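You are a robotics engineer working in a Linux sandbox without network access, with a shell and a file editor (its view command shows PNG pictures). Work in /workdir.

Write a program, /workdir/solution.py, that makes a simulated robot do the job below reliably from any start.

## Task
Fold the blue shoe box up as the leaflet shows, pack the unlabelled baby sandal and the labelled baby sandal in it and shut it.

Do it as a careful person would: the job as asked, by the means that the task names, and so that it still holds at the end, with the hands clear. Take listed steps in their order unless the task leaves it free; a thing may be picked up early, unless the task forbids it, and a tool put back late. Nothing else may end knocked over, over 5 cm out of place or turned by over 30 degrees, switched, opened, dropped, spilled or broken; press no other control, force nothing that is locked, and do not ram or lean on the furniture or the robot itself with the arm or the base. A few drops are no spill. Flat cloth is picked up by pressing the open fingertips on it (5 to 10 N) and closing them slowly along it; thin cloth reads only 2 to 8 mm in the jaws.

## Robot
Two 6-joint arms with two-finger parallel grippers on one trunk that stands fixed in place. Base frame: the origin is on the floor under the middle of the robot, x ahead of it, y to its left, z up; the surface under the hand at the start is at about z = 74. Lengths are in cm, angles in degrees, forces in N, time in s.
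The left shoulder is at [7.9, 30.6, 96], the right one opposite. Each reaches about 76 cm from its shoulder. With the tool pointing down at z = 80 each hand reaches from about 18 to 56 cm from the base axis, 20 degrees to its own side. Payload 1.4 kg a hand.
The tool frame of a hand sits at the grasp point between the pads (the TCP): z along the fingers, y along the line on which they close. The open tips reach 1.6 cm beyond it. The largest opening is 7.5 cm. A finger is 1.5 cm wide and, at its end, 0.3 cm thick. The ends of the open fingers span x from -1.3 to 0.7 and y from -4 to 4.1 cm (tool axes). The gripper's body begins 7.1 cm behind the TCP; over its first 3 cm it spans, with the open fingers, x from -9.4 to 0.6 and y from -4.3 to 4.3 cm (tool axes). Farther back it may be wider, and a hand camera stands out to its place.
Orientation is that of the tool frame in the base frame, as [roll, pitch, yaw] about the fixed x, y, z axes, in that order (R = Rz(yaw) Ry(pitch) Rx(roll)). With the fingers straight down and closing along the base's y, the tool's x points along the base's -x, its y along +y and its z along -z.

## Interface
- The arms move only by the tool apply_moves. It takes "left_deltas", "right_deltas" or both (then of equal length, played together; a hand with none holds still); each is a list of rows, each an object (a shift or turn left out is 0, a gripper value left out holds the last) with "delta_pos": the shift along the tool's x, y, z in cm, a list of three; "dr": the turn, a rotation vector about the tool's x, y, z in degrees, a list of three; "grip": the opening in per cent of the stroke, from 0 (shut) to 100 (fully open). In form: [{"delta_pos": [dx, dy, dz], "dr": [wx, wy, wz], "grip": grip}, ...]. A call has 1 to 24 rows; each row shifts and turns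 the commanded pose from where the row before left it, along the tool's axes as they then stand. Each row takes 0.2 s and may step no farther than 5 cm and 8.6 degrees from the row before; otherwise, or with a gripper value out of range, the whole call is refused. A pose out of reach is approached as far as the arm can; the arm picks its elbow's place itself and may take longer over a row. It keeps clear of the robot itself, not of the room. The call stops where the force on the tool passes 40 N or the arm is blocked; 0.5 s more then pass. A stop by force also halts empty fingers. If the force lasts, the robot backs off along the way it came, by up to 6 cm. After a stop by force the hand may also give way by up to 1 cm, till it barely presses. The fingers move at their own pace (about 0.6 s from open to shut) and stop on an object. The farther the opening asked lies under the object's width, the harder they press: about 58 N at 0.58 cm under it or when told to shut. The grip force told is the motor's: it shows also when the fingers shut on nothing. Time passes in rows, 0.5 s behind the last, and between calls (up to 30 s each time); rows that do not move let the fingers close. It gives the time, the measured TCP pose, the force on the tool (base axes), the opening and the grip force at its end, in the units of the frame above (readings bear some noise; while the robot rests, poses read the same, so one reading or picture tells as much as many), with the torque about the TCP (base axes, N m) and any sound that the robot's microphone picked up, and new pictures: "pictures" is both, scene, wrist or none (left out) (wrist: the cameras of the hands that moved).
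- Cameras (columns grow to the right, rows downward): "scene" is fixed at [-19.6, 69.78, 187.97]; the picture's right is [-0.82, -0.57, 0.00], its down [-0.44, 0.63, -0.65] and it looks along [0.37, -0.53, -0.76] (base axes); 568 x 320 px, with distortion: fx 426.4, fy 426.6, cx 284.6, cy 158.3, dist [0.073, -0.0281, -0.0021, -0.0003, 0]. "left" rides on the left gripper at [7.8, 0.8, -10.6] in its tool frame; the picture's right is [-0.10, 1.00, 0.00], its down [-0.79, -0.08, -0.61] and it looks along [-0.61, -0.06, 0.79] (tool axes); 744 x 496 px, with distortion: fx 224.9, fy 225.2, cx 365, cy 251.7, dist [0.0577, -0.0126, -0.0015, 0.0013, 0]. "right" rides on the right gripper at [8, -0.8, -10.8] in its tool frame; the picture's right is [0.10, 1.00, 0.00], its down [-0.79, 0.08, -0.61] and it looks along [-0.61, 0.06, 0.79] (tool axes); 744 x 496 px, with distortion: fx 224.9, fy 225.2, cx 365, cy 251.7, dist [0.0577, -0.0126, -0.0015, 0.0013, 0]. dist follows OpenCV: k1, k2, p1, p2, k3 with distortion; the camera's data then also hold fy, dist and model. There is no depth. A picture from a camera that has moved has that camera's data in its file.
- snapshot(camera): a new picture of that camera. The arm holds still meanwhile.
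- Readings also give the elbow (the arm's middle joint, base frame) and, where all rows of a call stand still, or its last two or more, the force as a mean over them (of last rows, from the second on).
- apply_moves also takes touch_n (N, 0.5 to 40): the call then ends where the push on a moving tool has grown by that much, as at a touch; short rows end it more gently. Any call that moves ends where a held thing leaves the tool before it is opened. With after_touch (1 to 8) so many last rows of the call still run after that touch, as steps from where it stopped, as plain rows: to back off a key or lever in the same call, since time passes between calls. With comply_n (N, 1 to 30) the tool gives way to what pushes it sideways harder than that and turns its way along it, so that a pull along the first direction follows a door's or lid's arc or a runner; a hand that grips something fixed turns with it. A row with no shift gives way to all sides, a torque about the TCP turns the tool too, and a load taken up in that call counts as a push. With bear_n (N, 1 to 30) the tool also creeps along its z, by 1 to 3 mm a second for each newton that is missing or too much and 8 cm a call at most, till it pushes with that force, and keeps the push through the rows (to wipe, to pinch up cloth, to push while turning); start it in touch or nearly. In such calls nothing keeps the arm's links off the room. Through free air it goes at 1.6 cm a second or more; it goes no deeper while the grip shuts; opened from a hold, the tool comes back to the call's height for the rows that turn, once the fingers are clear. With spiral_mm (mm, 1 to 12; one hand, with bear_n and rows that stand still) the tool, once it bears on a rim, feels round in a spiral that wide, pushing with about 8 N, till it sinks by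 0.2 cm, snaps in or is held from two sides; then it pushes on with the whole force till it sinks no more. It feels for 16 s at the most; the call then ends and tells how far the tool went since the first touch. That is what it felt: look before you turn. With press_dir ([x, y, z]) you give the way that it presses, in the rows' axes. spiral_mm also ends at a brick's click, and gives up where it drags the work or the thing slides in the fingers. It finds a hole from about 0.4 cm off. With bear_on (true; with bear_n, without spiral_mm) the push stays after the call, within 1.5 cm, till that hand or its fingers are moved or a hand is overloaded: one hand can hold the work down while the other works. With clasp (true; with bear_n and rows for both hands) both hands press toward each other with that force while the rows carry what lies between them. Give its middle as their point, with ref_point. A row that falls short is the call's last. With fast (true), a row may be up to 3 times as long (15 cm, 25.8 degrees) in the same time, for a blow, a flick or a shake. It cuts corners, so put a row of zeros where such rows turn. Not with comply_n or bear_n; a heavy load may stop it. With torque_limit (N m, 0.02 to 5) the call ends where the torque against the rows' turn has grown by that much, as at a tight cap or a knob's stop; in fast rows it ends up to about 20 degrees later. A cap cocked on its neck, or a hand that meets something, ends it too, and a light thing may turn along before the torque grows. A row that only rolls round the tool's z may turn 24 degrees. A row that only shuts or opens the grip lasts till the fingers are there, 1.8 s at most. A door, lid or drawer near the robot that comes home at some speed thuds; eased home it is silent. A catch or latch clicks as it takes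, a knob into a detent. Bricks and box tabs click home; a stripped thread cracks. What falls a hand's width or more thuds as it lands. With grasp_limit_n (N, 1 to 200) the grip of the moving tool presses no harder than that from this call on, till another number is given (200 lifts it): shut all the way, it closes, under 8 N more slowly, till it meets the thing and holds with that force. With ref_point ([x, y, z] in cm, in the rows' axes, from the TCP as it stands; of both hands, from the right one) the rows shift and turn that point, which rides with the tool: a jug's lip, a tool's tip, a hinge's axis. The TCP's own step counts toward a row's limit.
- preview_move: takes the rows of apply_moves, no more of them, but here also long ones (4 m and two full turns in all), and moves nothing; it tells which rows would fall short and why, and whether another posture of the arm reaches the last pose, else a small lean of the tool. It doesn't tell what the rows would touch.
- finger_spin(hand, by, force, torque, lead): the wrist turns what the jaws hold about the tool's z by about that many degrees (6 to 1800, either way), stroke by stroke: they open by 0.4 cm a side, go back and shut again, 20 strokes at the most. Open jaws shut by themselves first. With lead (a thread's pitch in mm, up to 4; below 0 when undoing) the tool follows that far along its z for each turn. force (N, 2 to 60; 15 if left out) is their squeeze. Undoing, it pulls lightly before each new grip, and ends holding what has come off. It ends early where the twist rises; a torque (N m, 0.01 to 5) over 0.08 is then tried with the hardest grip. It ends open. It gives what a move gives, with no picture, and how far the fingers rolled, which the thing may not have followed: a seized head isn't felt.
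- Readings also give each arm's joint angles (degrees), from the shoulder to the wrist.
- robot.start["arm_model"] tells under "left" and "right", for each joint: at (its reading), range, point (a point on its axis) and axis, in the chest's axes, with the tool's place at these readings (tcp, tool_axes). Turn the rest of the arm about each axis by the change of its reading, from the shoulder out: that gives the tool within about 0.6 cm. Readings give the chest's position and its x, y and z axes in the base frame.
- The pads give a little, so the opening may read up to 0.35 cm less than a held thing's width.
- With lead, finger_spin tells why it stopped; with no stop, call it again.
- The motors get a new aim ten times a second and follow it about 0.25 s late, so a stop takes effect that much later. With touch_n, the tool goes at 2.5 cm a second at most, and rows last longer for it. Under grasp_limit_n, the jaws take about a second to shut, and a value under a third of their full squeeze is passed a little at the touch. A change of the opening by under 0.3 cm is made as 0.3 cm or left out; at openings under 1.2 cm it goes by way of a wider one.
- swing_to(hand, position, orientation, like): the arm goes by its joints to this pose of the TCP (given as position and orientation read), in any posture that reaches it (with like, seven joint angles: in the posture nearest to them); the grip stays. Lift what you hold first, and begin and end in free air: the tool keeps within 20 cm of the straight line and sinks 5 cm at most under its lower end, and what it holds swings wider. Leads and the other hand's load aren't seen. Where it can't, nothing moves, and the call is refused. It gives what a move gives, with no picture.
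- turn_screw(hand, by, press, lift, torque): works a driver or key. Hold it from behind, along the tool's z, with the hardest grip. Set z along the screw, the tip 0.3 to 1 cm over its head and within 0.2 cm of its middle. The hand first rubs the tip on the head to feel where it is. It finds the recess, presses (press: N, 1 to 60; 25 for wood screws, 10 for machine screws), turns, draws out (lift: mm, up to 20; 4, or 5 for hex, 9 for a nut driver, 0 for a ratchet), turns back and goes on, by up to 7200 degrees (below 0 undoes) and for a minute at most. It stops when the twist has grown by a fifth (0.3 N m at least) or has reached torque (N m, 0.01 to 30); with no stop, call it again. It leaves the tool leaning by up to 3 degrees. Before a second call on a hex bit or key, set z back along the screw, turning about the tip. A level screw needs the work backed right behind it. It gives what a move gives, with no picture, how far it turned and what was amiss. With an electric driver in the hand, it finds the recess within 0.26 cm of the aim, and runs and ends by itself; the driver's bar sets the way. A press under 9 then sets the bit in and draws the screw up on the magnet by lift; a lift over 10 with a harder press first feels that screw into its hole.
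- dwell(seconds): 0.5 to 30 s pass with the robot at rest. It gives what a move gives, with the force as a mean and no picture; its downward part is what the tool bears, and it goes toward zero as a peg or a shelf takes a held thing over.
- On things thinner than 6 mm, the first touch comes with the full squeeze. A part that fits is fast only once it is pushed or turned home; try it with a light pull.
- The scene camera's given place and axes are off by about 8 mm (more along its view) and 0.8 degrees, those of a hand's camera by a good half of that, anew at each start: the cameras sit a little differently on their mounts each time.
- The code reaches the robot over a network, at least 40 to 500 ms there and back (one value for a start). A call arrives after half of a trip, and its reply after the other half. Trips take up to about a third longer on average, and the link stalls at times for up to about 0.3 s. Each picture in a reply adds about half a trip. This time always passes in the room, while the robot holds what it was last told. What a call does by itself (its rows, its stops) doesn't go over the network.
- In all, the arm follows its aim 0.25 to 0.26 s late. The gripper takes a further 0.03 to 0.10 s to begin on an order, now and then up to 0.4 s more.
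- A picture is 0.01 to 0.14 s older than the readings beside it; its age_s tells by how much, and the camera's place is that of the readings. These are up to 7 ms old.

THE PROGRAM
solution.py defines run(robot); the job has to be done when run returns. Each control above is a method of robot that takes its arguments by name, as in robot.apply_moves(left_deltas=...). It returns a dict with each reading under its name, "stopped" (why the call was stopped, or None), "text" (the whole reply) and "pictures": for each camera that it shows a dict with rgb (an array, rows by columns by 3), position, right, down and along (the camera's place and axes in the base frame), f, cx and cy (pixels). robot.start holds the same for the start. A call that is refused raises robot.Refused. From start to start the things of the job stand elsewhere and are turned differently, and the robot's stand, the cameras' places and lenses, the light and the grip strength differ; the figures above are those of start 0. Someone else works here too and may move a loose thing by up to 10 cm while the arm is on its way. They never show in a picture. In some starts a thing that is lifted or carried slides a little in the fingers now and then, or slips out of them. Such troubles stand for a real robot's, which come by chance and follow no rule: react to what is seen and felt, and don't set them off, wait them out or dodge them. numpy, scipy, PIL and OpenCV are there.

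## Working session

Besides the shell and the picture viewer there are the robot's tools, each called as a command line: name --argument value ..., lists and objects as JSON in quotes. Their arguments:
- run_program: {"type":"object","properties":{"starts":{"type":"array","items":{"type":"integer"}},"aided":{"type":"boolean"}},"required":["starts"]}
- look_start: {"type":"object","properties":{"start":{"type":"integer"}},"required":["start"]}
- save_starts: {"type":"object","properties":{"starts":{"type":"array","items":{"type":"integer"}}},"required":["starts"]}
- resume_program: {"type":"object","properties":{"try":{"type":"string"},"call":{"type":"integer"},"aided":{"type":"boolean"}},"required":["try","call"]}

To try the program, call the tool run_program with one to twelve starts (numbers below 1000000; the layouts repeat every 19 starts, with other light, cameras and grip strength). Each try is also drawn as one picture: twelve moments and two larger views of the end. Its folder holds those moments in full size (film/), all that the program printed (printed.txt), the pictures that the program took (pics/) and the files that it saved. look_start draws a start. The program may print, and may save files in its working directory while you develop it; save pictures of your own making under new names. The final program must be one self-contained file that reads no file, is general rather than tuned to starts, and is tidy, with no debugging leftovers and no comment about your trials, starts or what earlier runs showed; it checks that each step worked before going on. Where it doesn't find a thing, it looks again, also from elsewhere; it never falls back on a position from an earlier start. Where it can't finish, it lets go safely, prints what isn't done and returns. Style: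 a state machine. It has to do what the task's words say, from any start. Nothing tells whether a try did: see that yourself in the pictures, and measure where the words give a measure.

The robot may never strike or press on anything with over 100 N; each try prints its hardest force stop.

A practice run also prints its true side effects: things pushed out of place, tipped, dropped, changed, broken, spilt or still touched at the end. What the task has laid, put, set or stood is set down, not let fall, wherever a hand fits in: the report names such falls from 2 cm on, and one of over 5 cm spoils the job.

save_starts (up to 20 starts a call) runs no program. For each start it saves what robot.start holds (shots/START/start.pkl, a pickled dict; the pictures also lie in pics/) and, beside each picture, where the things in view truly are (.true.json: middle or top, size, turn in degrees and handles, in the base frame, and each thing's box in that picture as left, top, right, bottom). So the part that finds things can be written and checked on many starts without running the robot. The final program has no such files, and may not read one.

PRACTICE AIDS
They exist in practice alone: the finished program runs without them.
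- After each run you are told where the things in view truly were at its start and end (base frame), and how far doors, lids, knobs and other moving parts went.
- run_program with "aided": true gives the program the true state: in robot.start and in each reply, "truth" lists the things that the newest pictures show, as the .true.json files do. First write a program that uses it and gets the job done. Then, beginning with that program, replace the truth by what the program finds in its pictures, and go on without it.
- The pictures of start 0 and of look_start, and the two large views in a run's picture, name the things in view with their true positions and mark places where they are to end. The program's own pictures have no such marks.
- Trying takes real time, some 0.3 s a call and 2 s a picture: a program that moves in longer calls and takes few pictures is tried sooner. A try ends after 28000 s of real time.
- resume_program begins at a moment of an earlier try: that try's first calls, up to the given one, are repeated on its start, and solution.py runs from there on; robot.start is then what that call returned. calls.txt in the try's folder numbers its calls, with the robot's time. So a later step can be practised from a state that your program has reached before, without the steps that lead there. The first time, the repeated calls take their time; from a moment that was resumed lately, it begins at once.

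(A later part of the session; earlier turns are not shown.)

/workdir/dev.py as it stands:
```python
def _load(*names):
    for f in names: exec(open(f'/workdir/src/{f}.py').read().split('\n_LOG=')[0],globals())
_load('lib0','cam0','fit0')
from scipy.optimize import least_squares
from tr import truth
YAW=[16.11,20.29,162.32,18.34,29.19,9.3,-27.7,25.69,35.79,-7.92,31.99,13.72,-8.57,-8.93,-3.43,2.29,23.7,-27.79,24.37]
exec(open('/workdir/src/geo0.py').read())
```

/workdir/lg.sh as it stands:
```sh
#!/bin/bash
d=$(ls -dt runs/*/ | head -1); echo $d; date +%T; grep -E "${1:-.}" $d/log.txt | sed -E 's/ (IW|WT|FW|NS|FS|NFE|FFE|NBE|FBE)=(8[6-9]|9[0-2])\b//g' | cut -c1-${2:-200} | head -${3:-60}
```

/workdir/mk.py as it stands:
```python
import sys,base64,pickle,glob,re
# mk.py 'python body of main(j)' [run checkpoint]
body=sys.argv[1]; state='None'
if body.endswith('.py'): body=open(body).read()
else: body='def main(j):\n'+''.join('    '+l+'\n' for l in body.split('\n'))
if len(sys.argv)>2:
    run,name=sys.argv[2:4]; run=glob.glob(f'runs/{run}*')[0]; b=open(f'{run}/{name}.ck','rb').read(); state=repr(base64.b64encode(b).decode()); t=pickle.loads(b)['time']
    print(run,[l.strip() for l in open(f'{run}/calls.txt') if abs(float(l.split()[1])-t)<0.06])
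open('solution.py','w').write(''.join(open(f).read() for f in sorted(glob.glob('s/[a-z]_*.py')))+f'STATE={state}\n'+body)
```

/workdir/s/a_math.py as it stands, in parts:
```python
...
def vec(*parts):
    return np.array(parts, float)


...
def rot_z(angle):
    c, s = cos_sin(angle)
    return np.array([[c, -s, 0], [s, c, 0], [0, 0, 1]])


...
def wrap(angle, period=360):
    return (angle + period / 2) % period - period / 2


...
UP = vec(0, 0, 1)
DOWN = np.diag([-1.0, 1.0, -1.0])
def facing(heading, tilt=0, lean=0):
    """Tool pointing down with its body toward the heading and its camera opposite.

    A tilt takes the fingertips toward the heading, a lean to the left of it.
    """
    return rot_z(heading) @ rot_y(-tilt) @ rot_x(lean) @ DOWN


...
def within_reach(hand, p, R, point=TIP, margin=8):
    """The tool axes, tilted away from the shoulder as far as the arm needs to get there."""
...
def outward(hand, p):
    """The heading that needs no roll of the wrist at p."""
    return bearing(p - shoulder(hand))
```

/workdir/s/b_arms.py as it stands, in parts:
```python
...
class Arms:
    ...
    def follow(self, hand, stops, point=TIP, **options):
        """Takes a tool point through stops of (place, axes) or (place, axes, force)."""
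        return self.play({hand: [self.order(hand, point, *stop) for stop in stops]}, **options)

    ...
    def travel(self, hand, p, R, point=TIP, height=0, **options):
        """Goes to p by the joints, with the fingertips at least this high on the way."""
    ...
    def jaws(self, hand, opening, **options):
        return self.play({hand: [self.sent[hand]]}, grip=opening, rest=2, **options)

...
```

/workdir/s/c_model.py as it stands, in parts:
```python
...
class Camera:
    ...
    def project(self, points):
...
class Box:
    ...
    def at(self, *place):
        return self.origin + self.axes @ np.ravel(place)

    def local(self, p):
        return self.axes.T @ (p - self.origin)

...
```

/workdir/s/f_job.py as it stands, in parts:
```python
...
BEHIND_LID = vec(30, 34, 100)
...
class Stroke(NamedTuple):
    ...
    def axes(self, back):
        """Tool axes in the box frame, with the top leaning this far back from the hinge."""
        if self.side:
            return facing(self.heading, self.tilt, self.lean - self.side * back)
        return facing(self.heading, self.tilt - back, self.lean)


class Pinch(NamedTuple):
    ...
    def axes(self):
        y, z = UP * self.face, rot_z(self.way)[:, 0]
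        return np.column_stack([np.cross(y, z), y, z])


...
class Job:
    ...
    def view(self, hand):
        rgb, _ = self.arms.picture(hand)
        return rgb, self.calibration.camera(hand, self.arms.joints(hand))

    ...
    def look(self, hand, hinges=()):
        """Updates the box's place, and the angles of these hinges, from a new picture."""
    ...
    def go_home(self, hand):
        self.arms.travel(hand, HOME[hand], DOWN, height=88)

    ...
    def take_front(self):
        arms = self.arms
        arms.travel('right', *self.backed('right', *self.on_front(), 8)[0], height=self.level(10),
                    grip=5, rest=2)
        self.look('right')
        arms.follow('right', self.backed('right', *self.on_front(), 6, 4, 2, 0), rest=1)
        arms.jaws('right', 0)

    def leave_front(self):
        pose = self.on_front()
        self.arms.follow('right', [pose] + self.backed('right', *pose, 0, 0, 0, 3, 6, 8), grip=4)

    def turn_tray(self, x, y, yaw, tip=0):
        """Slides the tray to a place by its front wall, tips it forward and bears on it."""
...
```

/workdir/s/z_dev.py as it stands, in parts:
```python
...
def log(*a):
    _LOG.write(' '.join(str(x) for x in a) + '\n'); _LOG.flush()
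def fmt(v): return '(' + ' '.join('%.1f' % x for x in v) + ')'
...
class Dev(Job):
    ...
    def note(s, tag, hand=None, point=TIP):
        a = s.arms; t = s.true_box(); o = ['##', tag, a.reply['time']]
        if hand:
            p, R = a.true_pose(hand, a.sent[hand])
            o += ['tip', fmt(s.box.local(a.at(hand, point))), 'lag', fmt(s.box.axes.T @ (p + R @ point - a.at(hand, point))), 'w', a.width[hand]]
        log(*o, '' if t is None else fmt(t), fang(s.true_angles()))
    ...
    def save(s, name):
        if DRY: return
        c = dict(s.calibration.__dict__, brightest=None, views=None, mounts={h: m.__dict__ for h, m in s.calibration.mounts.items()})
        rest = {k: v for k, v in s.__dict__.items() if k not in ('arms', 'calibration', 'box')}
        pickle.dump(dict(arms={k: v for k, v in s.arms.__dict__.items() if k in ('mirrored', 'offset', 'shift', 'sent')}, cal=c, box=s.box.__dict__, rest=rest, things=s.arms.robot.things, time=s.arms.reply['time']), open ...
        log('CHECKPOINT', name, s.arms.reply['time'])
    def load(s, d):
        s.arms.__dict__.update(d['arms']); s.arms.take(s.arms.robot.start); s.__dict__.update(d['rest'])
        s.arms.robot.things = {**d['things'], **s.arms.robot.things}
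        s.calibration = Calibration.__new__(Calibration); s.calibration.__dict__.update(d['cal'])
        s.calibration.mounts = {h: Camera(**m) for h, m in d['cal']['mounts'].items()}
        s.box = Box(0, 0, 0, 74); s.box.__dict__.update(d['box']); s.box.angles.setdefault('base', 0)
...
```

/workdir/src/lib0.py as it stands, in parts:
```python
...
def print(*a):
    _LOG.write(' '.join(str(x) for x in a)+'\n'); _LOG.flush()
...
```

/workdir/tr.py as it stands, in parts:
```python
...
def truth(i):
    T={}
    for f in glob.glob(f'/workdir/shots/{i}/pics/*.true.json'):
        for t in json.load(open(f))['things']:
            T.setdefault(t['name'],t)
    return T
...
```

```bash
cd /workdir && ./lg.sh '##|!!|CHECK|look|Trouble' 170
```

```text
runs/053_start15/
04:49:09
look 28 r 512.1 (291, 0.82) off (-0.4 -0.9 -1.9) box (38.6 -13.1 -1.5) err (0.5 -0.5 0.5)  | dA FS=3
## turned 518.9 tip (0.1 -10.1 3.5) lag (-0.6 -0.9 -1.8) w 0.7 (38.6 -12.8 -5.0 18.0) BW=-4
## turned 526.8 tip (0.0 -8.8 3.6) lag (-0.3 -0.3 -1.6) w 0.7 (38.9 -12.3 -6.0 0.0) L=10 BW=-4
## back up 542.5 tip (-2.0 7.4 27.2) lag (-0.5 -0.6 -0.2) w 0.16 (38.8 -12.2 -5.0 0.0) FL=-5 L=8 BW=88
## back down 545.5 tip (-2.1 31.0 16.2) lag (-0.4 -0.3 0.1) w 0.16 (38.9 -12.1 -6.0 0.0) FL=-3 BW=88
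look 29 l 547.8 (149, 0.79) off (0.3 -1.0 -0.9) box (38.3 -12.0 -6.5) err (-0.6 0.1 -0.5) BW=30 | dA 
## back left 547.8 tip (-5.5 35.8 19.9) lag (-0.1 0.1 0.4) w 2.96 (38.9 -12.1 -6.0 0.0) BW=29
CHECKPOINT back 547.8
## turned 554.4 tip (0.3 -10.2 3.7) lag (-0.3 -0.4 -2.5) w 0.72 (41.1 -17.4 24.0 17.0) BW=28
look 30 l 556.9 (258, 0.66) off (0.6 -1.2 0.4) box (40.9 -18.2 23.4) err (-0.2 -0.8 -0.6)  | dA L=3 WT=-2 FW=2 BW=-3 FS=2
## pinched 561.5 tip (12.5 22.7 18.9) lag (-0.3 -0.2 0.1) w 0.16 (41.2 -17.4 24.0 17.0) L=-7 BW=34
## swung 579.1 tip (5.4 21.4 20.7) lag (-0.5 -0.4 -0.2) w 0.16 (41.5 -17.2 22.0 17.0) FWi=145 BW=26
look 31 l 584.5 (386, 0.81) off (0.0 -0.1 0.9) box (41.4 -16.7 23.4) err (0.0 0.5 0.4) FWi=89 | dA FWi=3 BW=2 FS=2
look 32 l 593.1 (333, 0.72) off (-0.5 1.3 0.4) box (41.0 -17.7 24.9) err (-0.3 -0.4 1.9)  | dA WT=-2 FW=3 NS=2 NBE=-3 FBE=-4 FS=2
## pinched 597.8 tip (-12.1 22.9 18.5) lag (-0.1 -0.0 -0.1) w 0.16 (41.3 -17.3 23.0 17.0) L=3 FWi=86 BW=28
## swung 615.4 tip (-4.6 21.1 20.0) lag (-0.3 0.4 -0.0) w 0.16 (41.0 -17.2 24.0 19.0) L=-3 NW=145 FWi=86 BW=25
look 33 l 620.7 (332, 0.78) off (-0.2 0.4 0.3) box (41.3 -17.4 24.6) err (0.3 -0.3 0.6) NW=89 | dA NW=2
CHECKPOINT wings 623.9
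## turned 628.3 tip (0.1 -8.9 3.6) lag (-0.3 -0.4 -1.4) w 0.72 (38.9 -12.3 -20.0 0.0) NW=86 FWi=86 BW=24
look 34 l 631.5 (118, 0.67) off (0.6 -1.1 -0.9) box (37.3 -12.5 -22.2) err (-1.6 -0.2 -2.2)  | dA 
## pinched 635.5 tip (-2.5 34.0 10.5) lag (0.0 -0.2 0.5) w 0.16 (38.9 -12.3 -20.0 0.0) NW=86 FWi=86 BW=24
## swung 646.4 tip (-2.4 27.0 14.1) lag (-0.1 -0.3 -0.1) w 0.16 (38.8 -12.2 -20.0 0.0) FL=118 L=2 NW=86 FWi=86 BW=24
look 35 l 651.3 (217, 0.6) off (0.0 -0.2 0.1) box (39.1 -12.2 -18.8) err (0.2 -0.0 1.2) FL=71 | dA FL=4 FS=2
## end 654.0 (38.9 -12.2 -20.0 0.0) FL=67 NW=86 FWi=86 BW=27
CHECKPOINT flap 654.0
```

```bash
cd /workdir && cat > m2.py <<'E'
def main(j):
    a = j.arms; T = a.robot.things
    a.travel('left', BEHIND_LID, DOWN)
    for h, n in (('left', 'unlabelled baby sandal'), ('right', 'labelled baby sandal')):
        t = T[n]; c = vec(*t['centre']); log(n, t)
        for dyaw, z, back in ((0, 9, 0), (0, 14, -8), (90, 7, 0), (-90, 7, 0), (45, 4, 4)):
            hd = outward(h, c) + wrap(t['yaw'] - outward(h, c), 180) + dyaw
            hd = outward(h, c) + np.clip(wrap(hd - outward(h, c)), -108, 108)
            p = c + z * UP - rot_z(hd)[:, 0] * back
            try: a.travel(h, p, within_reach(h, p, facing(hd)), height=86, grip=7.5, rest=2)
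            except Trouble: continue
            j.view(h)
        j.go_home(h)
E
python3 mk.py m2.py 053 flap && python3 dry.py 15; cat tr.py; cat shots/15/pics/*left.true.json | head -c 1500
```

```text
runs/053_start15 ['251 654.0 s apply_moves']
dry ok 25 calls 52 s
import json,glob,pickle,numpy as np
def truth(i):
    T={}
    for f in glob.glob(f'/workdir/shots/{i}/pics/*.true.json'):
        for t in json.load(open(f))['things']:
            T.setdefault(t['name'],t)
    return T
if __name__=='__main__':
  for i in range(19):
    T=truth(i); d=pickle.load(open(f'shots/{i}/start.pkl','rb'))
    b=T.get('blue shoe box'); 
    print(i,'box',b['centre'],b['size'],b['yaw'],'|',[(T[n]['centre'],T[n]['yaw'],T[n]['size']) if n in T else None for n in ('unlabelled baby sandal','labelled baby sandal')], d['left_position'],d['right_position'],d['chest position'])
  names=set()
  for i in range(19): names|=set(truth(i))
  print(names)
  for i in (1,4,8):
    T=truth(i); b=T['blue shoe box']; c=np.array(b['centre']); a=np.radians(b['yaw']); R=np.array([[np.cos(a),-np.sin(a),0],[np.sin(a),np.cos(a),0],[0,0,1]])
    print(i)
    for n,t in T.items():
        if 'pivot' in t: print(n,'c',((np.array(t['centre'])-c)@R).round(2),'p',((np.array(t['pivot'])-c)@R).round(2),'ax',(np.array(t['axis'])@R).round(2),'h',((np.array(t['handles'])-c)@R).round(2) if 'handles' in t else '',t['shut_open'])
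        elif 'sandal' not in n and 'shirt' not in n: print(t)
{"time_s": 0.0, "things": [{"name": "blue shoe box", "centre": [36.0, -11.9, 74.1], "size": [17.2, 18.1, 0.2], "yaw": 2.0, "tilt": 0, "foot_top_z": [74.0, 74.2], "box": [-21, 156, 136, 268]}, {"name": "unlabelled baby sandal", "centre": [31.0, 37.4, 76.6], "size": [6.6, 14.5, 5.2], "yaw": -78.0, "tilt": 0, "foot_top_z": [74.0, 79.2], "box": [314, 113, 378, 226]}, {"name": "blue shoe box inside", "top": [36.0, -11.7, 74.2], "size": [14.6, 14.6], "yaw": 2.0}, {"name": "labelled baby sandal", "centre": [30.4, -47.1, 76.6], "size": [6.6, 14.5, 5.2], "yaw": 114.0, "tilt": 0, "foot_top_z": [74.0, 79.2]}, {"name": "folded child t-shirt", "centre": [35.1, 60.8, 79.1], "size": [18.9, 22.9, 2.1], "yaw": -90.0, "tilt": 0, "foot_top_z": [77.9, 80.4], "box": [456, 73, 696, 271]}, {"name": "blue shoe box lid flap", "centre": [34.5, 23.9, 74.1], "handles": [[34.5, 26.2, 74.1]], "moves": "turns", "axis": [1.0, 0.04, 0.0], "pivot": [34.7, 21.1, 74.1], "now": 0.0, "shut_open": [90.0, 0.0], "box": [220, 146, 297, 246]}, {"name": "folded child t-shirt", "centre": [35.3, 61.5, 77.1], "size": [18.9, 22.9, 2.1], "yaw": -89.0, "tilt": 0, "foot_top_z": [75.8, 78.3], "box": [455, 74, 634, 248]}, {"name": "folded child t-shirt", "centre": [34.1, 60.9, 75.0], "size": [18.9, 22.9, 2.1], "yaw": -91.0, "tilt": 0, "foot_top_z": [74.0, 76.1], "box": [445, 71, 649, 245]}, {"name": "tape dispenser", "centre": [-7.0, -73.0, 99.6], "size": [15.0, 5.8, 7.2], "yaw": -160.0, "tilt": 0, "foot_top_z": [96.0, 103.2]},
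```

resume_program --try "053_start15" --call 251 --aided true

```text
start 15: the program ran to its end; ended at 706 s after 24 calls; force stops 0; side effects: none; picture: runs/054_start15/film.png
truly, at the start (base frame, cm): blue shoe box middle [36.0, -11.9, 74.1], turned 2.0 degrees; unlabelled baby sandal middle [31.0, 37.4, 76.6], turned -78.0 degrees; blue shoe box inside top [36.0, -11.7, 74.2], turned 2.0 degrees; labelled baby sandal middle [30.4, -47.1, 76.6], turned 114.0 degrees; folded child t-shirt middle [35.1, 60.8, 79.1], turned -90.0 degrees; blue shoe box lid flap middle [34.5, 23.9, 74.1], turned to 0.0 degrees (shut 90.0, open 0.0); folded child t-shirt middle [35.3, 61.5, 77.1], turned -89.0 degrees; folded child t-shirt middle [34.1, 60.9, 75.0], turned -91.0 degrees; tape dispenser middle [-7.0, -73.0, 99.6], turned -160.0 degrees; blue shoe box lid middle [35.0, 12.5, 74.1], turned to -0.0 degrees (shut 90.0, open 0.0); blue shoe box left lid wing middle [24.1, 12.4, 74.1], turned to -0.0 degrees (shut 90.0, open 0.0); blue shoe box inner wall middle [36.8, -31.4, 74.1], turned to -0.0 degrees (shut 90.0, open 0.0); blue shoe box left front ear middle [24.5, -24.1, 74.1], turned to -0.0 degrees (shut 90.0, open 0.0); blue shoe box wall top middle [36.6, -27.9, 74.1], turned to -0.0 degrees (shut 90.0, open 0.0); blue shoe box right lid wing middle [45.8, 13.3, 74.1], turned to 0.0 degrees (shut 90.0, open 0.0); blue shoe box front wall middle [36.5, -24.3, 74.1], turned to -0.0 degrees (shut 90.0, open 0.0)
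truly, at the end (base frame, cm): blue shoe box middle [38.9, -12.2, 74.1], turned -20.0 degrees; unlabelled baby sandal middle [31.0, 37.4, 76.6], turned -78.0 degrees; blue shoe box inside top [39.0, -12.0, 74.2], turned -20.0 degrees; labelled baby sandal middle [30.4, -47.1, 76.6], turned 114.0 degrees; blue shoe box wall top middle [35.9, -20.4, 80.8], turned to 87.7 degrees (shut 90.0, open 0.0); blue shoe box front wall middle [35.8, -20.7, 77.5], turned to 89.6 degrees (shut 90.0, open 0.0); folded child t-shirt middle [35.1, 60.8, 79.1], turned -90.0 degrees; blue shoe box inner wall middle [36.0, -20.1, 77.5], turned to 91.6 degrees (shut 90.0, open 0.0); folded child t-shirt middle [35.3, 61.5, 77.1], turned -89.0 degrees; folded child t-shirt middle [34.1, 60.9, 75.0], turned -91.0 degrees; blue shoe box lid flap middle [49.3, 16.4, 87.5], turned to 67.3 degrees (shut 90.0, open 0.0); blue shoe box left lid wing middle [38.6, 11.4, 83.4], turned to 86.4 degrees (shut 90.0, open 0.0); blue shoe box right side middle [47.1, -15.1, 77.5], turned to 89.2 degrees (shut 90.0, open 0.0); blue shoe box left side middle [30.8, -9.2, 77.5], turned to 89.2 degrees (shut 90.0, open 0.0); blue shoe box lid middle [46.7, 9.2, 80.9], turned to -1.1 degrees (shut 90.0, open 0.0); blue shoe box right back ear middle [47.3, -5.8, 77.5], turned to 87.8 degrees (shut 90.0, open 0.0)
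truly, parts that move: blue shoe box lid flap turns from 90 (shut) to 0 (open) degrees: 0 at the start, -5.8 to 118.3 on the way, 67.3 at the end; blue shoe box lid turns from 90 (shut) to 0 (open) degrees: -0 at the start, -7.1 to 12.2 on the way, -1.1 at the end; blue shoe box left lid wing turns from 90 (shut) to 0 (open) degrees: -0 at the start, -0 to 145.3 on the way, 86.4 at the end; blue shoe box inner wall turns from 90 (shut) to 0 (open) degrees: -0 at the start, -0 to 91.9 on the way, 91.6 at the end; blue shoe box left front ear turns from 90 (shut) to 0 (open) degrees: -0 at the start, -0 to 89.9 on the way, 89.6 at the end; blue shoe box wall top turns from 90 (shut) to 0 (open) degrees: -0 at the start, -0 to 89.6 on the way, 87.7 at the end; blue shoe box right lid wing turns from 90 (shut) to 0 (open) degrees: 0 at the start, -0.1 to 145.1 on the way, 86.2 at the end; blue shoe box front wall turns from 90 (shut) to 0 (open) degrees: -0 at the start, -0 to 90.3 on the way, 89.6 at the end
```

```bash
cd /workdir && ./lg.sh '!!|sandal' 250; d=$(ls -dt runs/*/ | head -1); python3 - <<E
import glob,cv2,numpy as np
f=sorted(glob.glob('$d/pics/*.png')); print(f)
im=[cv2.imread(x)[:300,172:572] for x in f]; im+=[im[0]*0]*(-len(im)%4)
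cv2.imwrite('v/a.png',np.vstack([np.hstack(im[i:i+4]) for i in range(0,len(im),4)]))
E
```

```text
runs/054_start15/
04:56:15
unlabelled baby sandal {'name': 'unlabelled baby sandal', 'centre': [31.0, 37.4, 76.6], 'size': [6.6, 14.5, 5.2], 'yaw': -78.0, 'tilt': 0, 'foot_top_z': [74.0, 79.2]}
labelled baby sandal {'name': 'labelled baby sandal', 'centre': [30.4, -47.1, 76.6], 'size': [6.6, 14.5, 5.2], 'yaw': 114.0, 'tilt': 0, 'foot_top_z': [74.0, 79.2]}
['runs/054_start15//pics/310_left.png', 'runs/054_start15//pics/312_left.png', 'runs/054_start15//pics/314_left.png', 'runs/054_start15//pics/316_left.png', 'runs/054_start15//pics/318_left.png', 'runs/054_start15//pics/322_right.png', 'runs/054_start15//pics/324_right.png', 'runs/054_start15//pics/326_right.png', 'runs/054_start15//pics/329_right.png', 'runs/054_start15//pics/331_right.png']
```

View /workdir/v/a.png

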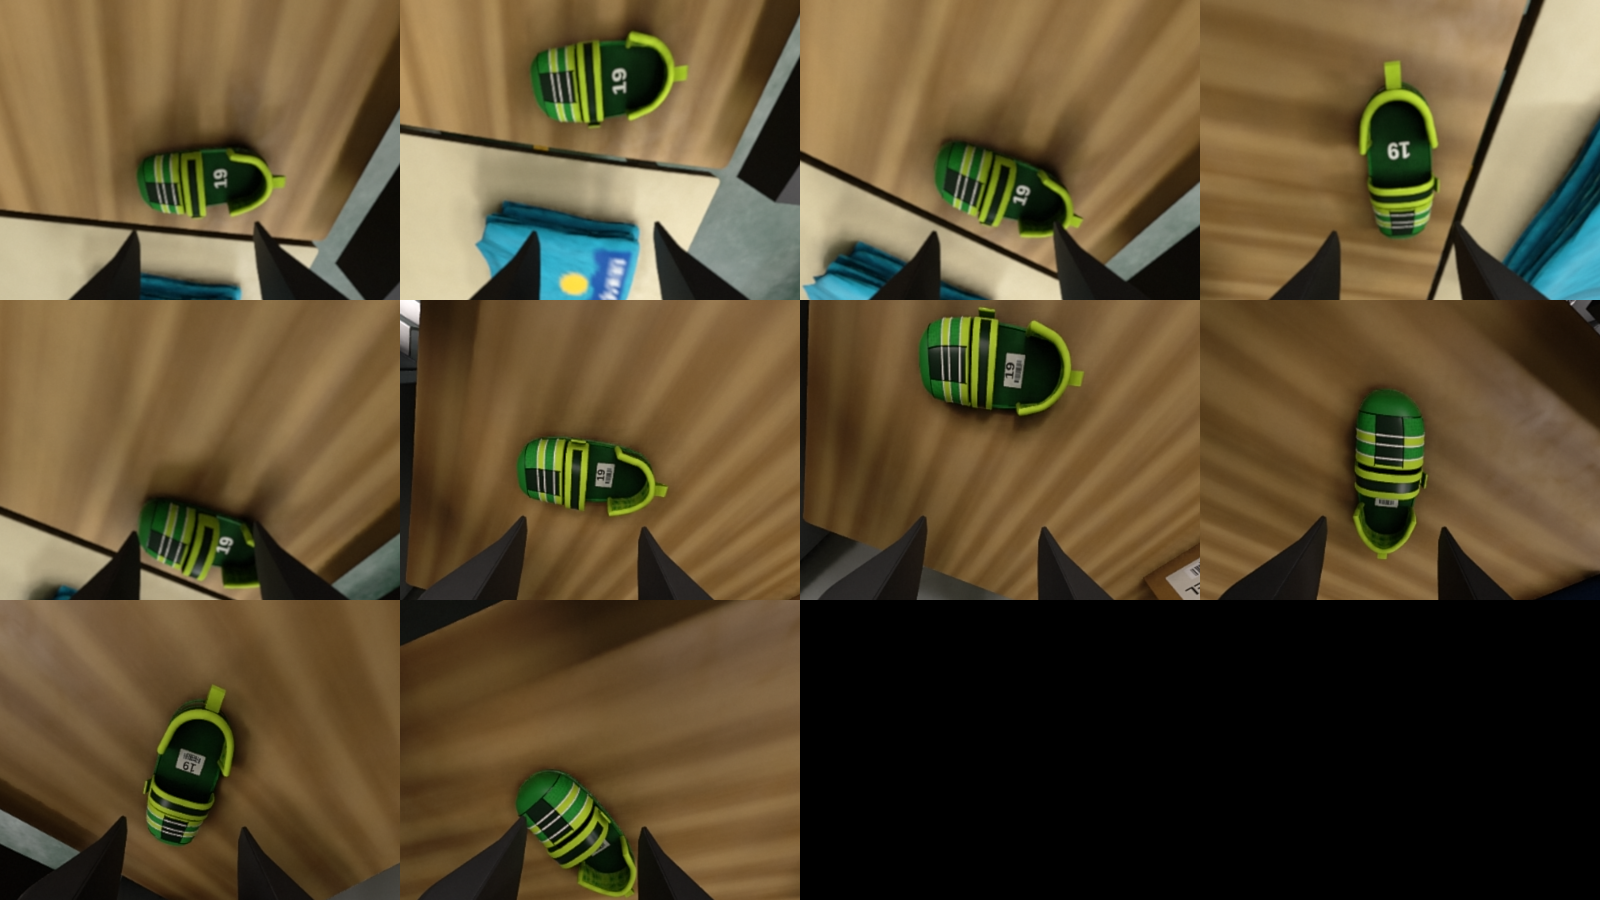

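```bash
cd /workdir && cat > sd1.py <<'E'
from hopt import *
import pickle
from tr import truth
for i in range(19):
    T=truth(i); o=[]
    for h,n in (('left','unlabelled baby sandal'),('right','labelled baby sandal')):
        if n not in T: o.append('-'); continue
        c=vec(*T[n]['centre']); R=facing(outward(h,c)); p=c-0.6*UP; R2=within_reach(h,p,R)
        o.append('(%.0f %.0f) yaw %.0f rel %.0f tilt %.0f'%(*c[:2],T[n]['yaw'],wrap(T[n]['yaw']+90-outward(h,c),180),np.degrees(np.arccos(-R2[2,2]))))
    print(i,*o,sep='  |  ')
def green(rgb):
    r,g,b=[rgb[...,k].astype(float) for k in range(3)]
    return (g>r*1.04+1)&(g>b*1.25+2)
V=[pickle.load(open(f,'rb')) for f in sorted(glob.glob('runs/054*/view*.pkl'))]
out=[]
for v in V:
    cam=Camera(**v['cam']); t=v['things']['unlabelled baby sandal' if v['hand']=='left' else 'labelled baby sandal']
    xs,ys=np.meshgrid(np.arange(-5,5,.05),np.arange(10,-10,-.05)); row=[]
    P=np.stack([xs,ys,0*xs+2.5],-1)@rot_z(t['yaw']).T+vec(*t['centre'][:2],74); px=cam.project(P).astype(np.float32)
    im=cv2.remap(v['rgb'],px[...,0],px[...,1],cv2.INTER_CUBIC); cv2.rectangle(im,(34,55),(166,345),(255,0,255),1); out.append(im)
cv2.imwrite('v/a.png',np.vstack([np.hstack(out[:5]),np.hstack(out[5:])])[...,::-1])
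E
python3 sd1.py
```

```text
0  |  (35 30) yaw 50 rel -39 tilt 0  |  (32 -48) yaw -98 rel 27 tilt 0
1  |  (50 30) yaw 14 rel -76 tilt 0  |  (39 -45) yaw 100 rel 34 tilt 0
2  |  (56 27) yaw 70 rel -16 tilt 4  |  (36 -54) yaw -31 rel -82 tilt 0
3  |  (41 34) yaw -51 rel 33 tilt 0  |  (46 -46) yaw 119 rel 50 tilt 0
4  |  (49 23) yaw 45 rel -36 tilt 0  |  (56 -47) yaw 165 rel -86 tilt 12
5  |  (32 32) yaw 125 rel 31 tilt 0  |  (57 -44) yaw -97 rel 9 tilt 12
6  |  (49 32) yaw -41 rel 46 tilt 0  |  (44 -47) yaw -117 rel -3 tilt 0
7  |  (39 37) yaw -106 rel -27 tilt 0  |  (43 -48) yaw -130 rel -15 tilt 0
8  |  (62 21) yaw -118 rel -19 tilt 20  |  (54 -51) yaw -49 rel 65 tilt 10
9  |  (52 28) yaw -34 rel 58 tilt 0  |  (42 -57) yaw 109 rel 56 tilt 0
10  |  (63 35) yaw 61 rel -34 tilt 20  |  (40 -49) yaw 89 rel 28 tilt 0
11  |  (51 25) yaw 98 rel 14 tilt 0  |  (44 -54) yaw 16 rel -42 tilt 0
12  |  (46 34) yaw -70 rel 15 tilt 0  |  (64 -45) yaw -14 rel -89 tilt 28
13  |  (31 34) yaw 117 rel 18 tilt 0  |  (48 -48) yaw -140 rel -27 tilt 0
14  |  (56 35) yaw -123 rel -38 tilt 6  |  (47 -45) yaw 26 rel -44 tilt 0
15  |  (31 37) yaw -78 rel -4 tilt 0  |  (30 -47) yaw 114 rel 59 tilt 0
16  |  (44 24) yaw 19 rel -62 tilt 0  |  (29 -47) yaw 45 rel -9 tilt 0
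17  |  (44 37) yaw -112 rel -33 tilt 0  |  (41 -38) yaw -70 rel 33 tilt 0
18  |  (50 33) yaw -122 rel -36 tilt 0  |  (42 -40) yaw -80 rel 25 tilt 0
```

View /workdir/v/a.png

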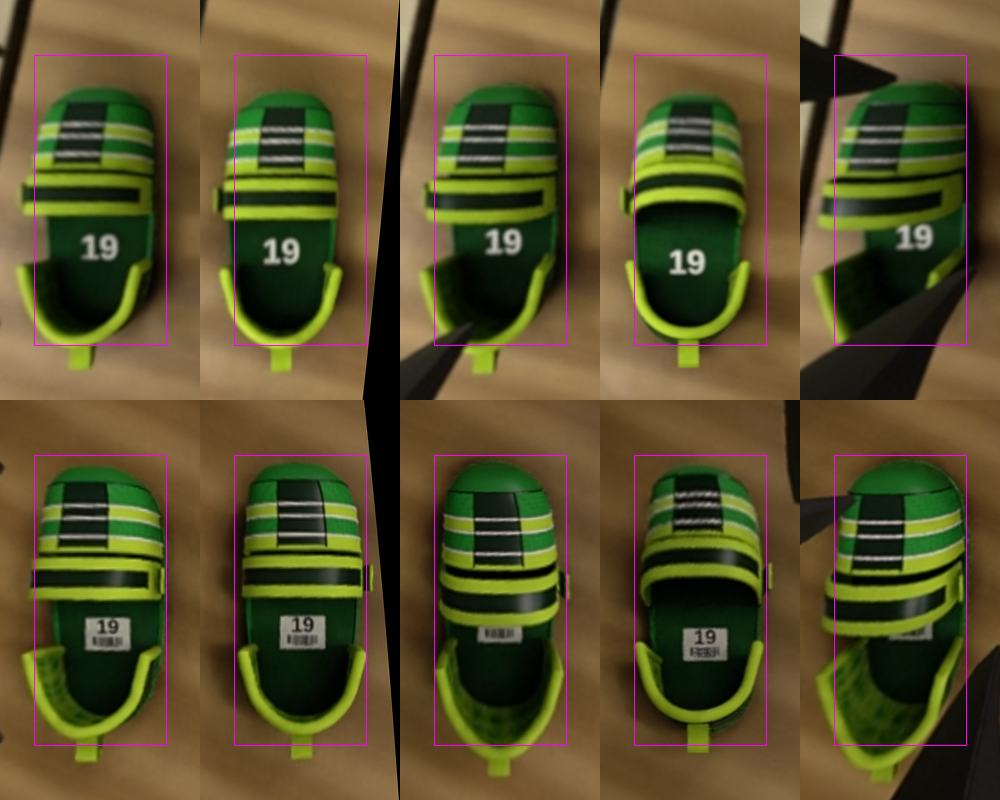

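```bash
cd /workdir && cat > m2.py <<'E'
def main(j):
    a = j.arms; T = a.robot.things; h, n = 'right', 'labelled baby sandal'
    def pose(y, z, x=0):
        t = T[n]; return vec(*t['centre'][:2], 74) + rot_z(t['yaw']) @ vec(x, y, z), facing(t['yaw'] - 90)
    a.travel(h, *pose(0, 9), height=86, grip=7.5, rest=2); j.view(h)
    for y, z in ((-3.3, 2), (-1, 2), (-1, 0.6), (1.2, 2), (3.3, 1.2), (-3, 3.2)):
        a.follow(h, [pose(y, k) for k in (6, 6, 4.5, 3, z, z)], rest=2)
        a.jaws(h, 0, grasp_limit_n=25); w = a.width[h]; t = T[n]
        log('## grasp', y, z, 'w', w, 'tip', fmt(rot_z(-t['yaw']) @ (a.at(h) - vec(*t['centre'][:2], 74))), t['centre'], t['yaw'], t['tilt'])
        a.follow(h, [pose(y, z + 1.5), pose(y, z + 3)], rest=2); j.view(h); t = T[n]; log('##   lifted', a.width[h], t['centre'], t['yaw'], t['tilt'])
        p, R = a.at(h), a.axes(h)
        a.follow(h, [(p - UP * k, R) for k in (1, 2, 2.7, 3.1)], rest=1); a.jaws(h, 7.5)
        a.follow(h, [(p + 3 * UP, R)], rest=1); j.view(h)
    for y in (-3.5, 1.2, 4):
        a.follow(h, [pose(y, 7)], grip=0, rest=3, grasp_limit_n=200)
        a.follow(h, [pose(y, k) for k in (6, 5, 4, 3, 2, 1, 0.5)], rest=3); t = T[n]
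        log('## probe', y, fmt(rot_z(-t['yaw']) @ (a.at(h) - vec(*t['centre'][:2], 74))), t['centre'], t['tilt'])
        a.follow(h, [pose(y, 7)])
E
python3 mk.py m2.py 053 flap && python3 dry.py 15
```

```text
runs/053_start15 ['251 654.0 s apply_moves']
dry ok 60 calls 80 s
```

resume_program --try "053_start15" --call 251 --aided true

```text
start 15: the program ran to its end; ended at 750 s after 59 calls; force stops 0; side effects: none; picture: runs/055_start15/film.png
truly, at the start (base frame, cm): blue shoe box middle [36.0, -11.9, 74.1], turned 2.0 degrees; unlabelled baby sandal middle [31.0, 37.4, 76.6], turned -78.0 degrees; blue shoe box inside top [36.0, -11.7, 74.2], turned 2.0 degrees; labelled baby sandal middle [30.4, -47.1, 76.6], turned 114.0 degrees; folded child t-shirt middle [35.1, 60.8, 79.1], turned -90.0 degrees; blue shoe box lid flap middle [34.5, 23.9, 74.1], turned to 0.0 degrees (shut 90.0, open 0.0); folded child t-shirt middle [35.3, 61.5, 77.1], turned -89.0 degrees; folded child t-shirt middle [34.1, 60.9, 75.0], turned -91.0 degrees; tape dispenser middle [-7.0, -73.0, 99.6], turned -160.0 degrees; blue shoe box lid middle [35.0, 12.5, 74.1], turned to -0.0 degrees (shut 90.0, open 0.0); blue shoe box left lid wing middle [24.1, 12.4, 74.1], turned to -0.0 degrees (shut 90.0, open 0.0); blue shoe box inner wall middle [36.8, -31.4, 74.1], turned to -0.0 degrees (shut 90.0, open 0.0); blue shoe box left front ear middle [24.5, -24.1, 74.1], turned to -0.0 degrees (shut 90.0, open 0.0); blue shoe box wall top middle [36.6, -27.9, 74.1], turned to -0.0 degrees (shut 90.0, open 0.0); blue shoe box right lid wing middle [45.8, 13.3, 74.1], turned to 0.0 degrees (shut 90.0, open 0.0); blue shoe box front wall middle [36.5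, -24.3, 74.1], turned to -0.0 degrees (shut 90.0, open 0.0)
truly, at the end (base frame, cm): blue shoe box middle [38.9, -12.2, 74.1], turned -20.0 degrees; unlabelled baby sandal middle [31.0, 37.4, 76.6], turned -78.0 degrees; blue shoe box inside top [39.0, -12.0, 74.2], turned -20.0 degrees; labelled baby sandal middle [29.1, -44.2, 76.5], turned 127.0 degrees; blue shoe box lid flap middle [49.3, 16.4, 87.5], turned to 67.3 degrees (shut 90.0, open 0.0); blue shoe box left lid wing middle [38.6, 11.4, 83.4], turned to 86.4 degrees (shut 90.0, open 0.0); blue shoe box lid middle [46.7, 9.2, 80.9], turned to -1.1 degrees (shut 90.0, open 0.0); blue shoe box right lid wing middle [54.3, 5.7, 83.4], turned to 86.2 degrees (shut 90.0, open 0.0); blue shoe box left back ear middle [36.6, -1.8, 77.5], turned to 86.6 degrees (shut 90.0, open 0.0); blue shoe box back wall middle [43.0, -0.9, 75.6], turned to 26.8 degrees (shut 90.0, open 0.0); blue shoe box wall top middle [35.9, -20.4, 80.8], turned to 87.7 degrees (shut 90.0, open 0.0); blue shoe box front wall middle [35.8, -20.7, 77.5], turned to 89.6 degrees (shut 90.0, open 0.0); blue shoe box right back ear middle [47.3, -5.8, 77.5], turned to 87.8 degrees (shut 90.0, open 0.0); blue shoe box inner wall middle [36.0, -20.1, 77.5], turned to 91.6 degrees (shut 90.0, open 0.0); blue shoe box right front ear middle [41.3, -22.4, 77.5], turned to 89.6 degrees (shut 90.0, open 0.0); blue shoe box left side middle [30.8, -9.2, 77.5], turned to 89.2 degrees (shut 90.0, open 0.0)
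truly, parts that move: blue shoe box lid flap turns from 90 (shut) to 0 (open) degrees: 0 at the start, 0 to 67.3 on the way, 67.3 at the end; blue shoe box lid turns from 90 (shut) to 0 (open) degrees: -0 at the start, -1.1 to -0 on the way, -1.1 at the end; blue shoe box left lid wing turns from 90 (shut) to 0 (open) degrees: -0 at the start, -0 to 86.4 on the way, 86.4 at the end; blue shoe box inner wall turns from 90 (shut) to 0 (open) degrees: -0 at the start, -0 to 91.6 on the way, 91.6 at the end; blue shoe box left front ear turns from 90 (shut) to 0 (open) degrees: -0 at the start, -0 to 89.6 on the way, 89.6 at the end; blue shoe box wall top turns from 90 (shut) to 0 (open) degrees: -0 at the start, -0 to 87.7 on the way, 87.7 at the end; blue shoe box right lid wing turns from 90 (shut) to 0 (open) degrees: 0 at the start, 0 to 86.2 on the way, 86.2 at the end; blue shoe box front wall turns from 90 (shut) to 0 (open) degrees: -0 at the start, -0 to 89.6 on the way, 89.6 at the end
```

```bash
cd /workdir && ./lg.sh '!!|##' 250; d=$(ls -dt runs/*/ | head -1); python3 - <<E
import glob,cv2,numpy as np
f=sorted(glob.glob('$d/pics/*.png'))[1::2]
im=[cv2.imread(x)[20:370,172:572] for x in f]; im+=[im[0]*0]*(-len(im)%3)
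cv2.imwrite('v/a.png',np.vstack([np.hstack(im[i:i+3]) for i in range(0,len(im),3)]))
E
```

```text
runs/055_start15/
05:01:08
## grasp -3.3 2 w 4.92 tip (-0.5 -3.3 2.0) [30.3, -46.8, 76.6] 115.0 0
##   lifted 4.28 [30.1, -46.3, 79.3] 115.0 0
## grasp -1 2 w 4.28 tip (-0.4 -1.1 2.1) [30.0, -46.1, 76.6] 118.0 0
##   lifted 4.28 [29.6, -45.9, 79.2] 120.0 1
## grasp -1 0.6 w 4.16 tip (-0.5 -0.9 0.7) [29.5, -45.6, 76.6] 122.0 0
##   lifted 4.12 [29.2, -45.2, 79.2] 123.0 0
## grasp 1.2 2 w 4.48 tip (-0.2 1.1 2.2) [29.3, -45.2, 76.6] 123.0 0
##   lifted 4.42 [29.1, -45.2, 79.2] 123.0 0
## grasp 3.3 1.2 w 4.92 tip (-0.2 3.4 1.2) [29.1, -45.1, 76.6] 123.0 1
##   lifted 4.4 [28.9, -44.8, 79.4] 123.0 0
## grasp -3 3.2 w 4.26 tip (-0.5 -2.8 3.1) [28.9, -44.7, 76.6] 124.0 0
##   lifted 4.26 [28.8, -44.4, 79.3] 125.0 0
## probe -3.5 (-0.6 -2.9 1.6) [29.2, -43.9, 77.6] 12
## probe 1.2 (-0.6 1.1 3.4) [29.3, -44.1, 75.8] 4
## probe 4 (-0.5 3.9 2.8) [29.2, -44.1, 75.8] 4
```

View /workdir/v/a.png

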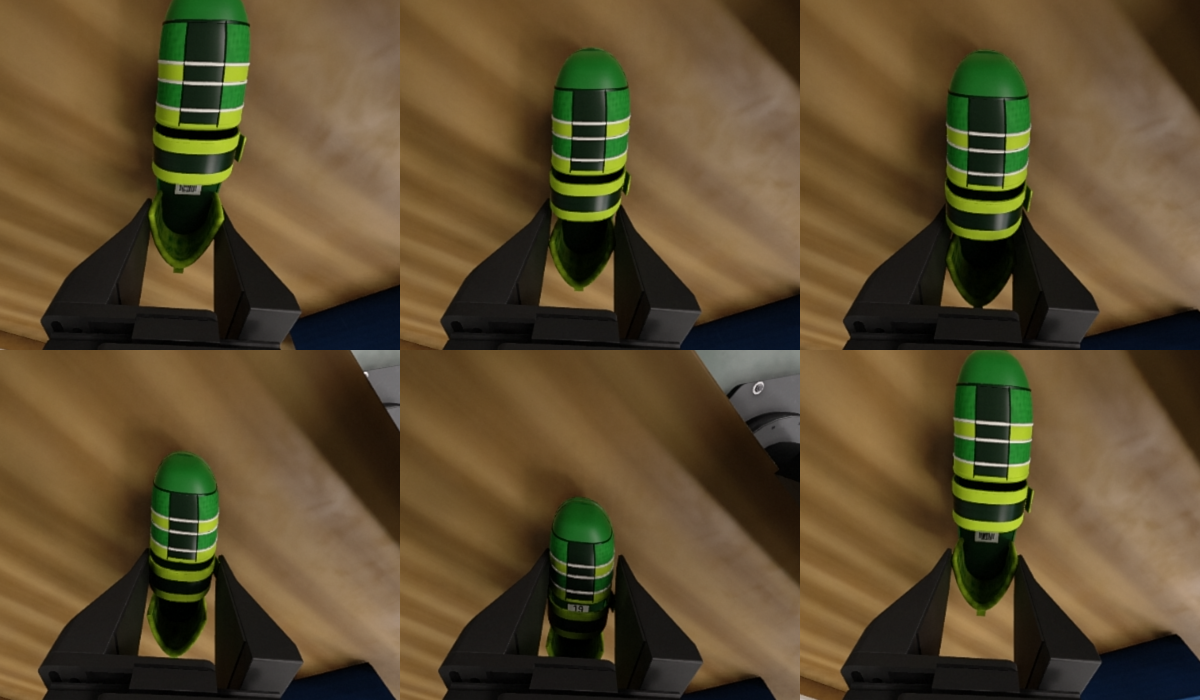

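```bash
cd /workdir && cat > m2.py <<'E'
def main(j):
    a = j.arms; T = a.robot.things; box = j.box
    a.travel('left', BEHIND_LID, DOWN)
    j.take_front(); j.turn_tray(39, -9, -30); j.leave_front(); j.go_home('right')
    for h, n, y in (('left', 'unlabelled baby sandal', 3.9), ('right', 'labelled baby sandal', -3)):
        t = T[n]; c = vec(*t['centre'][:2], 74) + rot_z(t['yaw']) @ vec(0, -0.6, 1.8)
        hd = outward(h, c) + wrap(t['yaw'] + 90 - outward(h, c), 180)
        def at(p, z, hd): return p + z * UP, within_reach(h, p + z * UP, facing(hd))
        a.travel(h, *at(c, 8, hd), height=88, grip=7.5, rest=2)
        a.follow(h, [at(c, z, hd) for z in (6, 4, 2, 0.5, 0)], rest=1); a.jaws(h, 0, grasp_limit_n=25)
        a.follow(h, [at(c, z, hd) for z in (1, 3, 6, 10)])
        p = box.at(0, y, 2)
        a.travel(h, *at(p, 10, box.yaw), height=87, rest=2); j.look(h)
        p = box.at(0, y, 2)
        a.follow(h, [at(p, z, box.yaw) for z in (9, 7, 5, 3, 1.5, 0.5, 0, -0.3)], rest=2); j.note('down', h)
        a.jaws(h, 6.4, grasp_limit_n=200); a.follow(h, [at(p, z, box.yaw) for z in (1, 3, 6, 10)], rest=1); j.look(h)
        t = T[n]; log('## packed', fmt(box.local(vec(*t['centre']))), t['yaw'] - box.yaw, t['tilt'])
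        j.go_home(h)
    j.save('packed')
E
python3 mk.py m2.py 053 flap && python3 dry.py 15
```

```text
runs/053_start15 ['251 654.0 s apply_moves']
 | card 0.2 ('left', 'f1up')
 | card 0.4 ('right', 'f2up')
dry ok 26 calls 53 s
```

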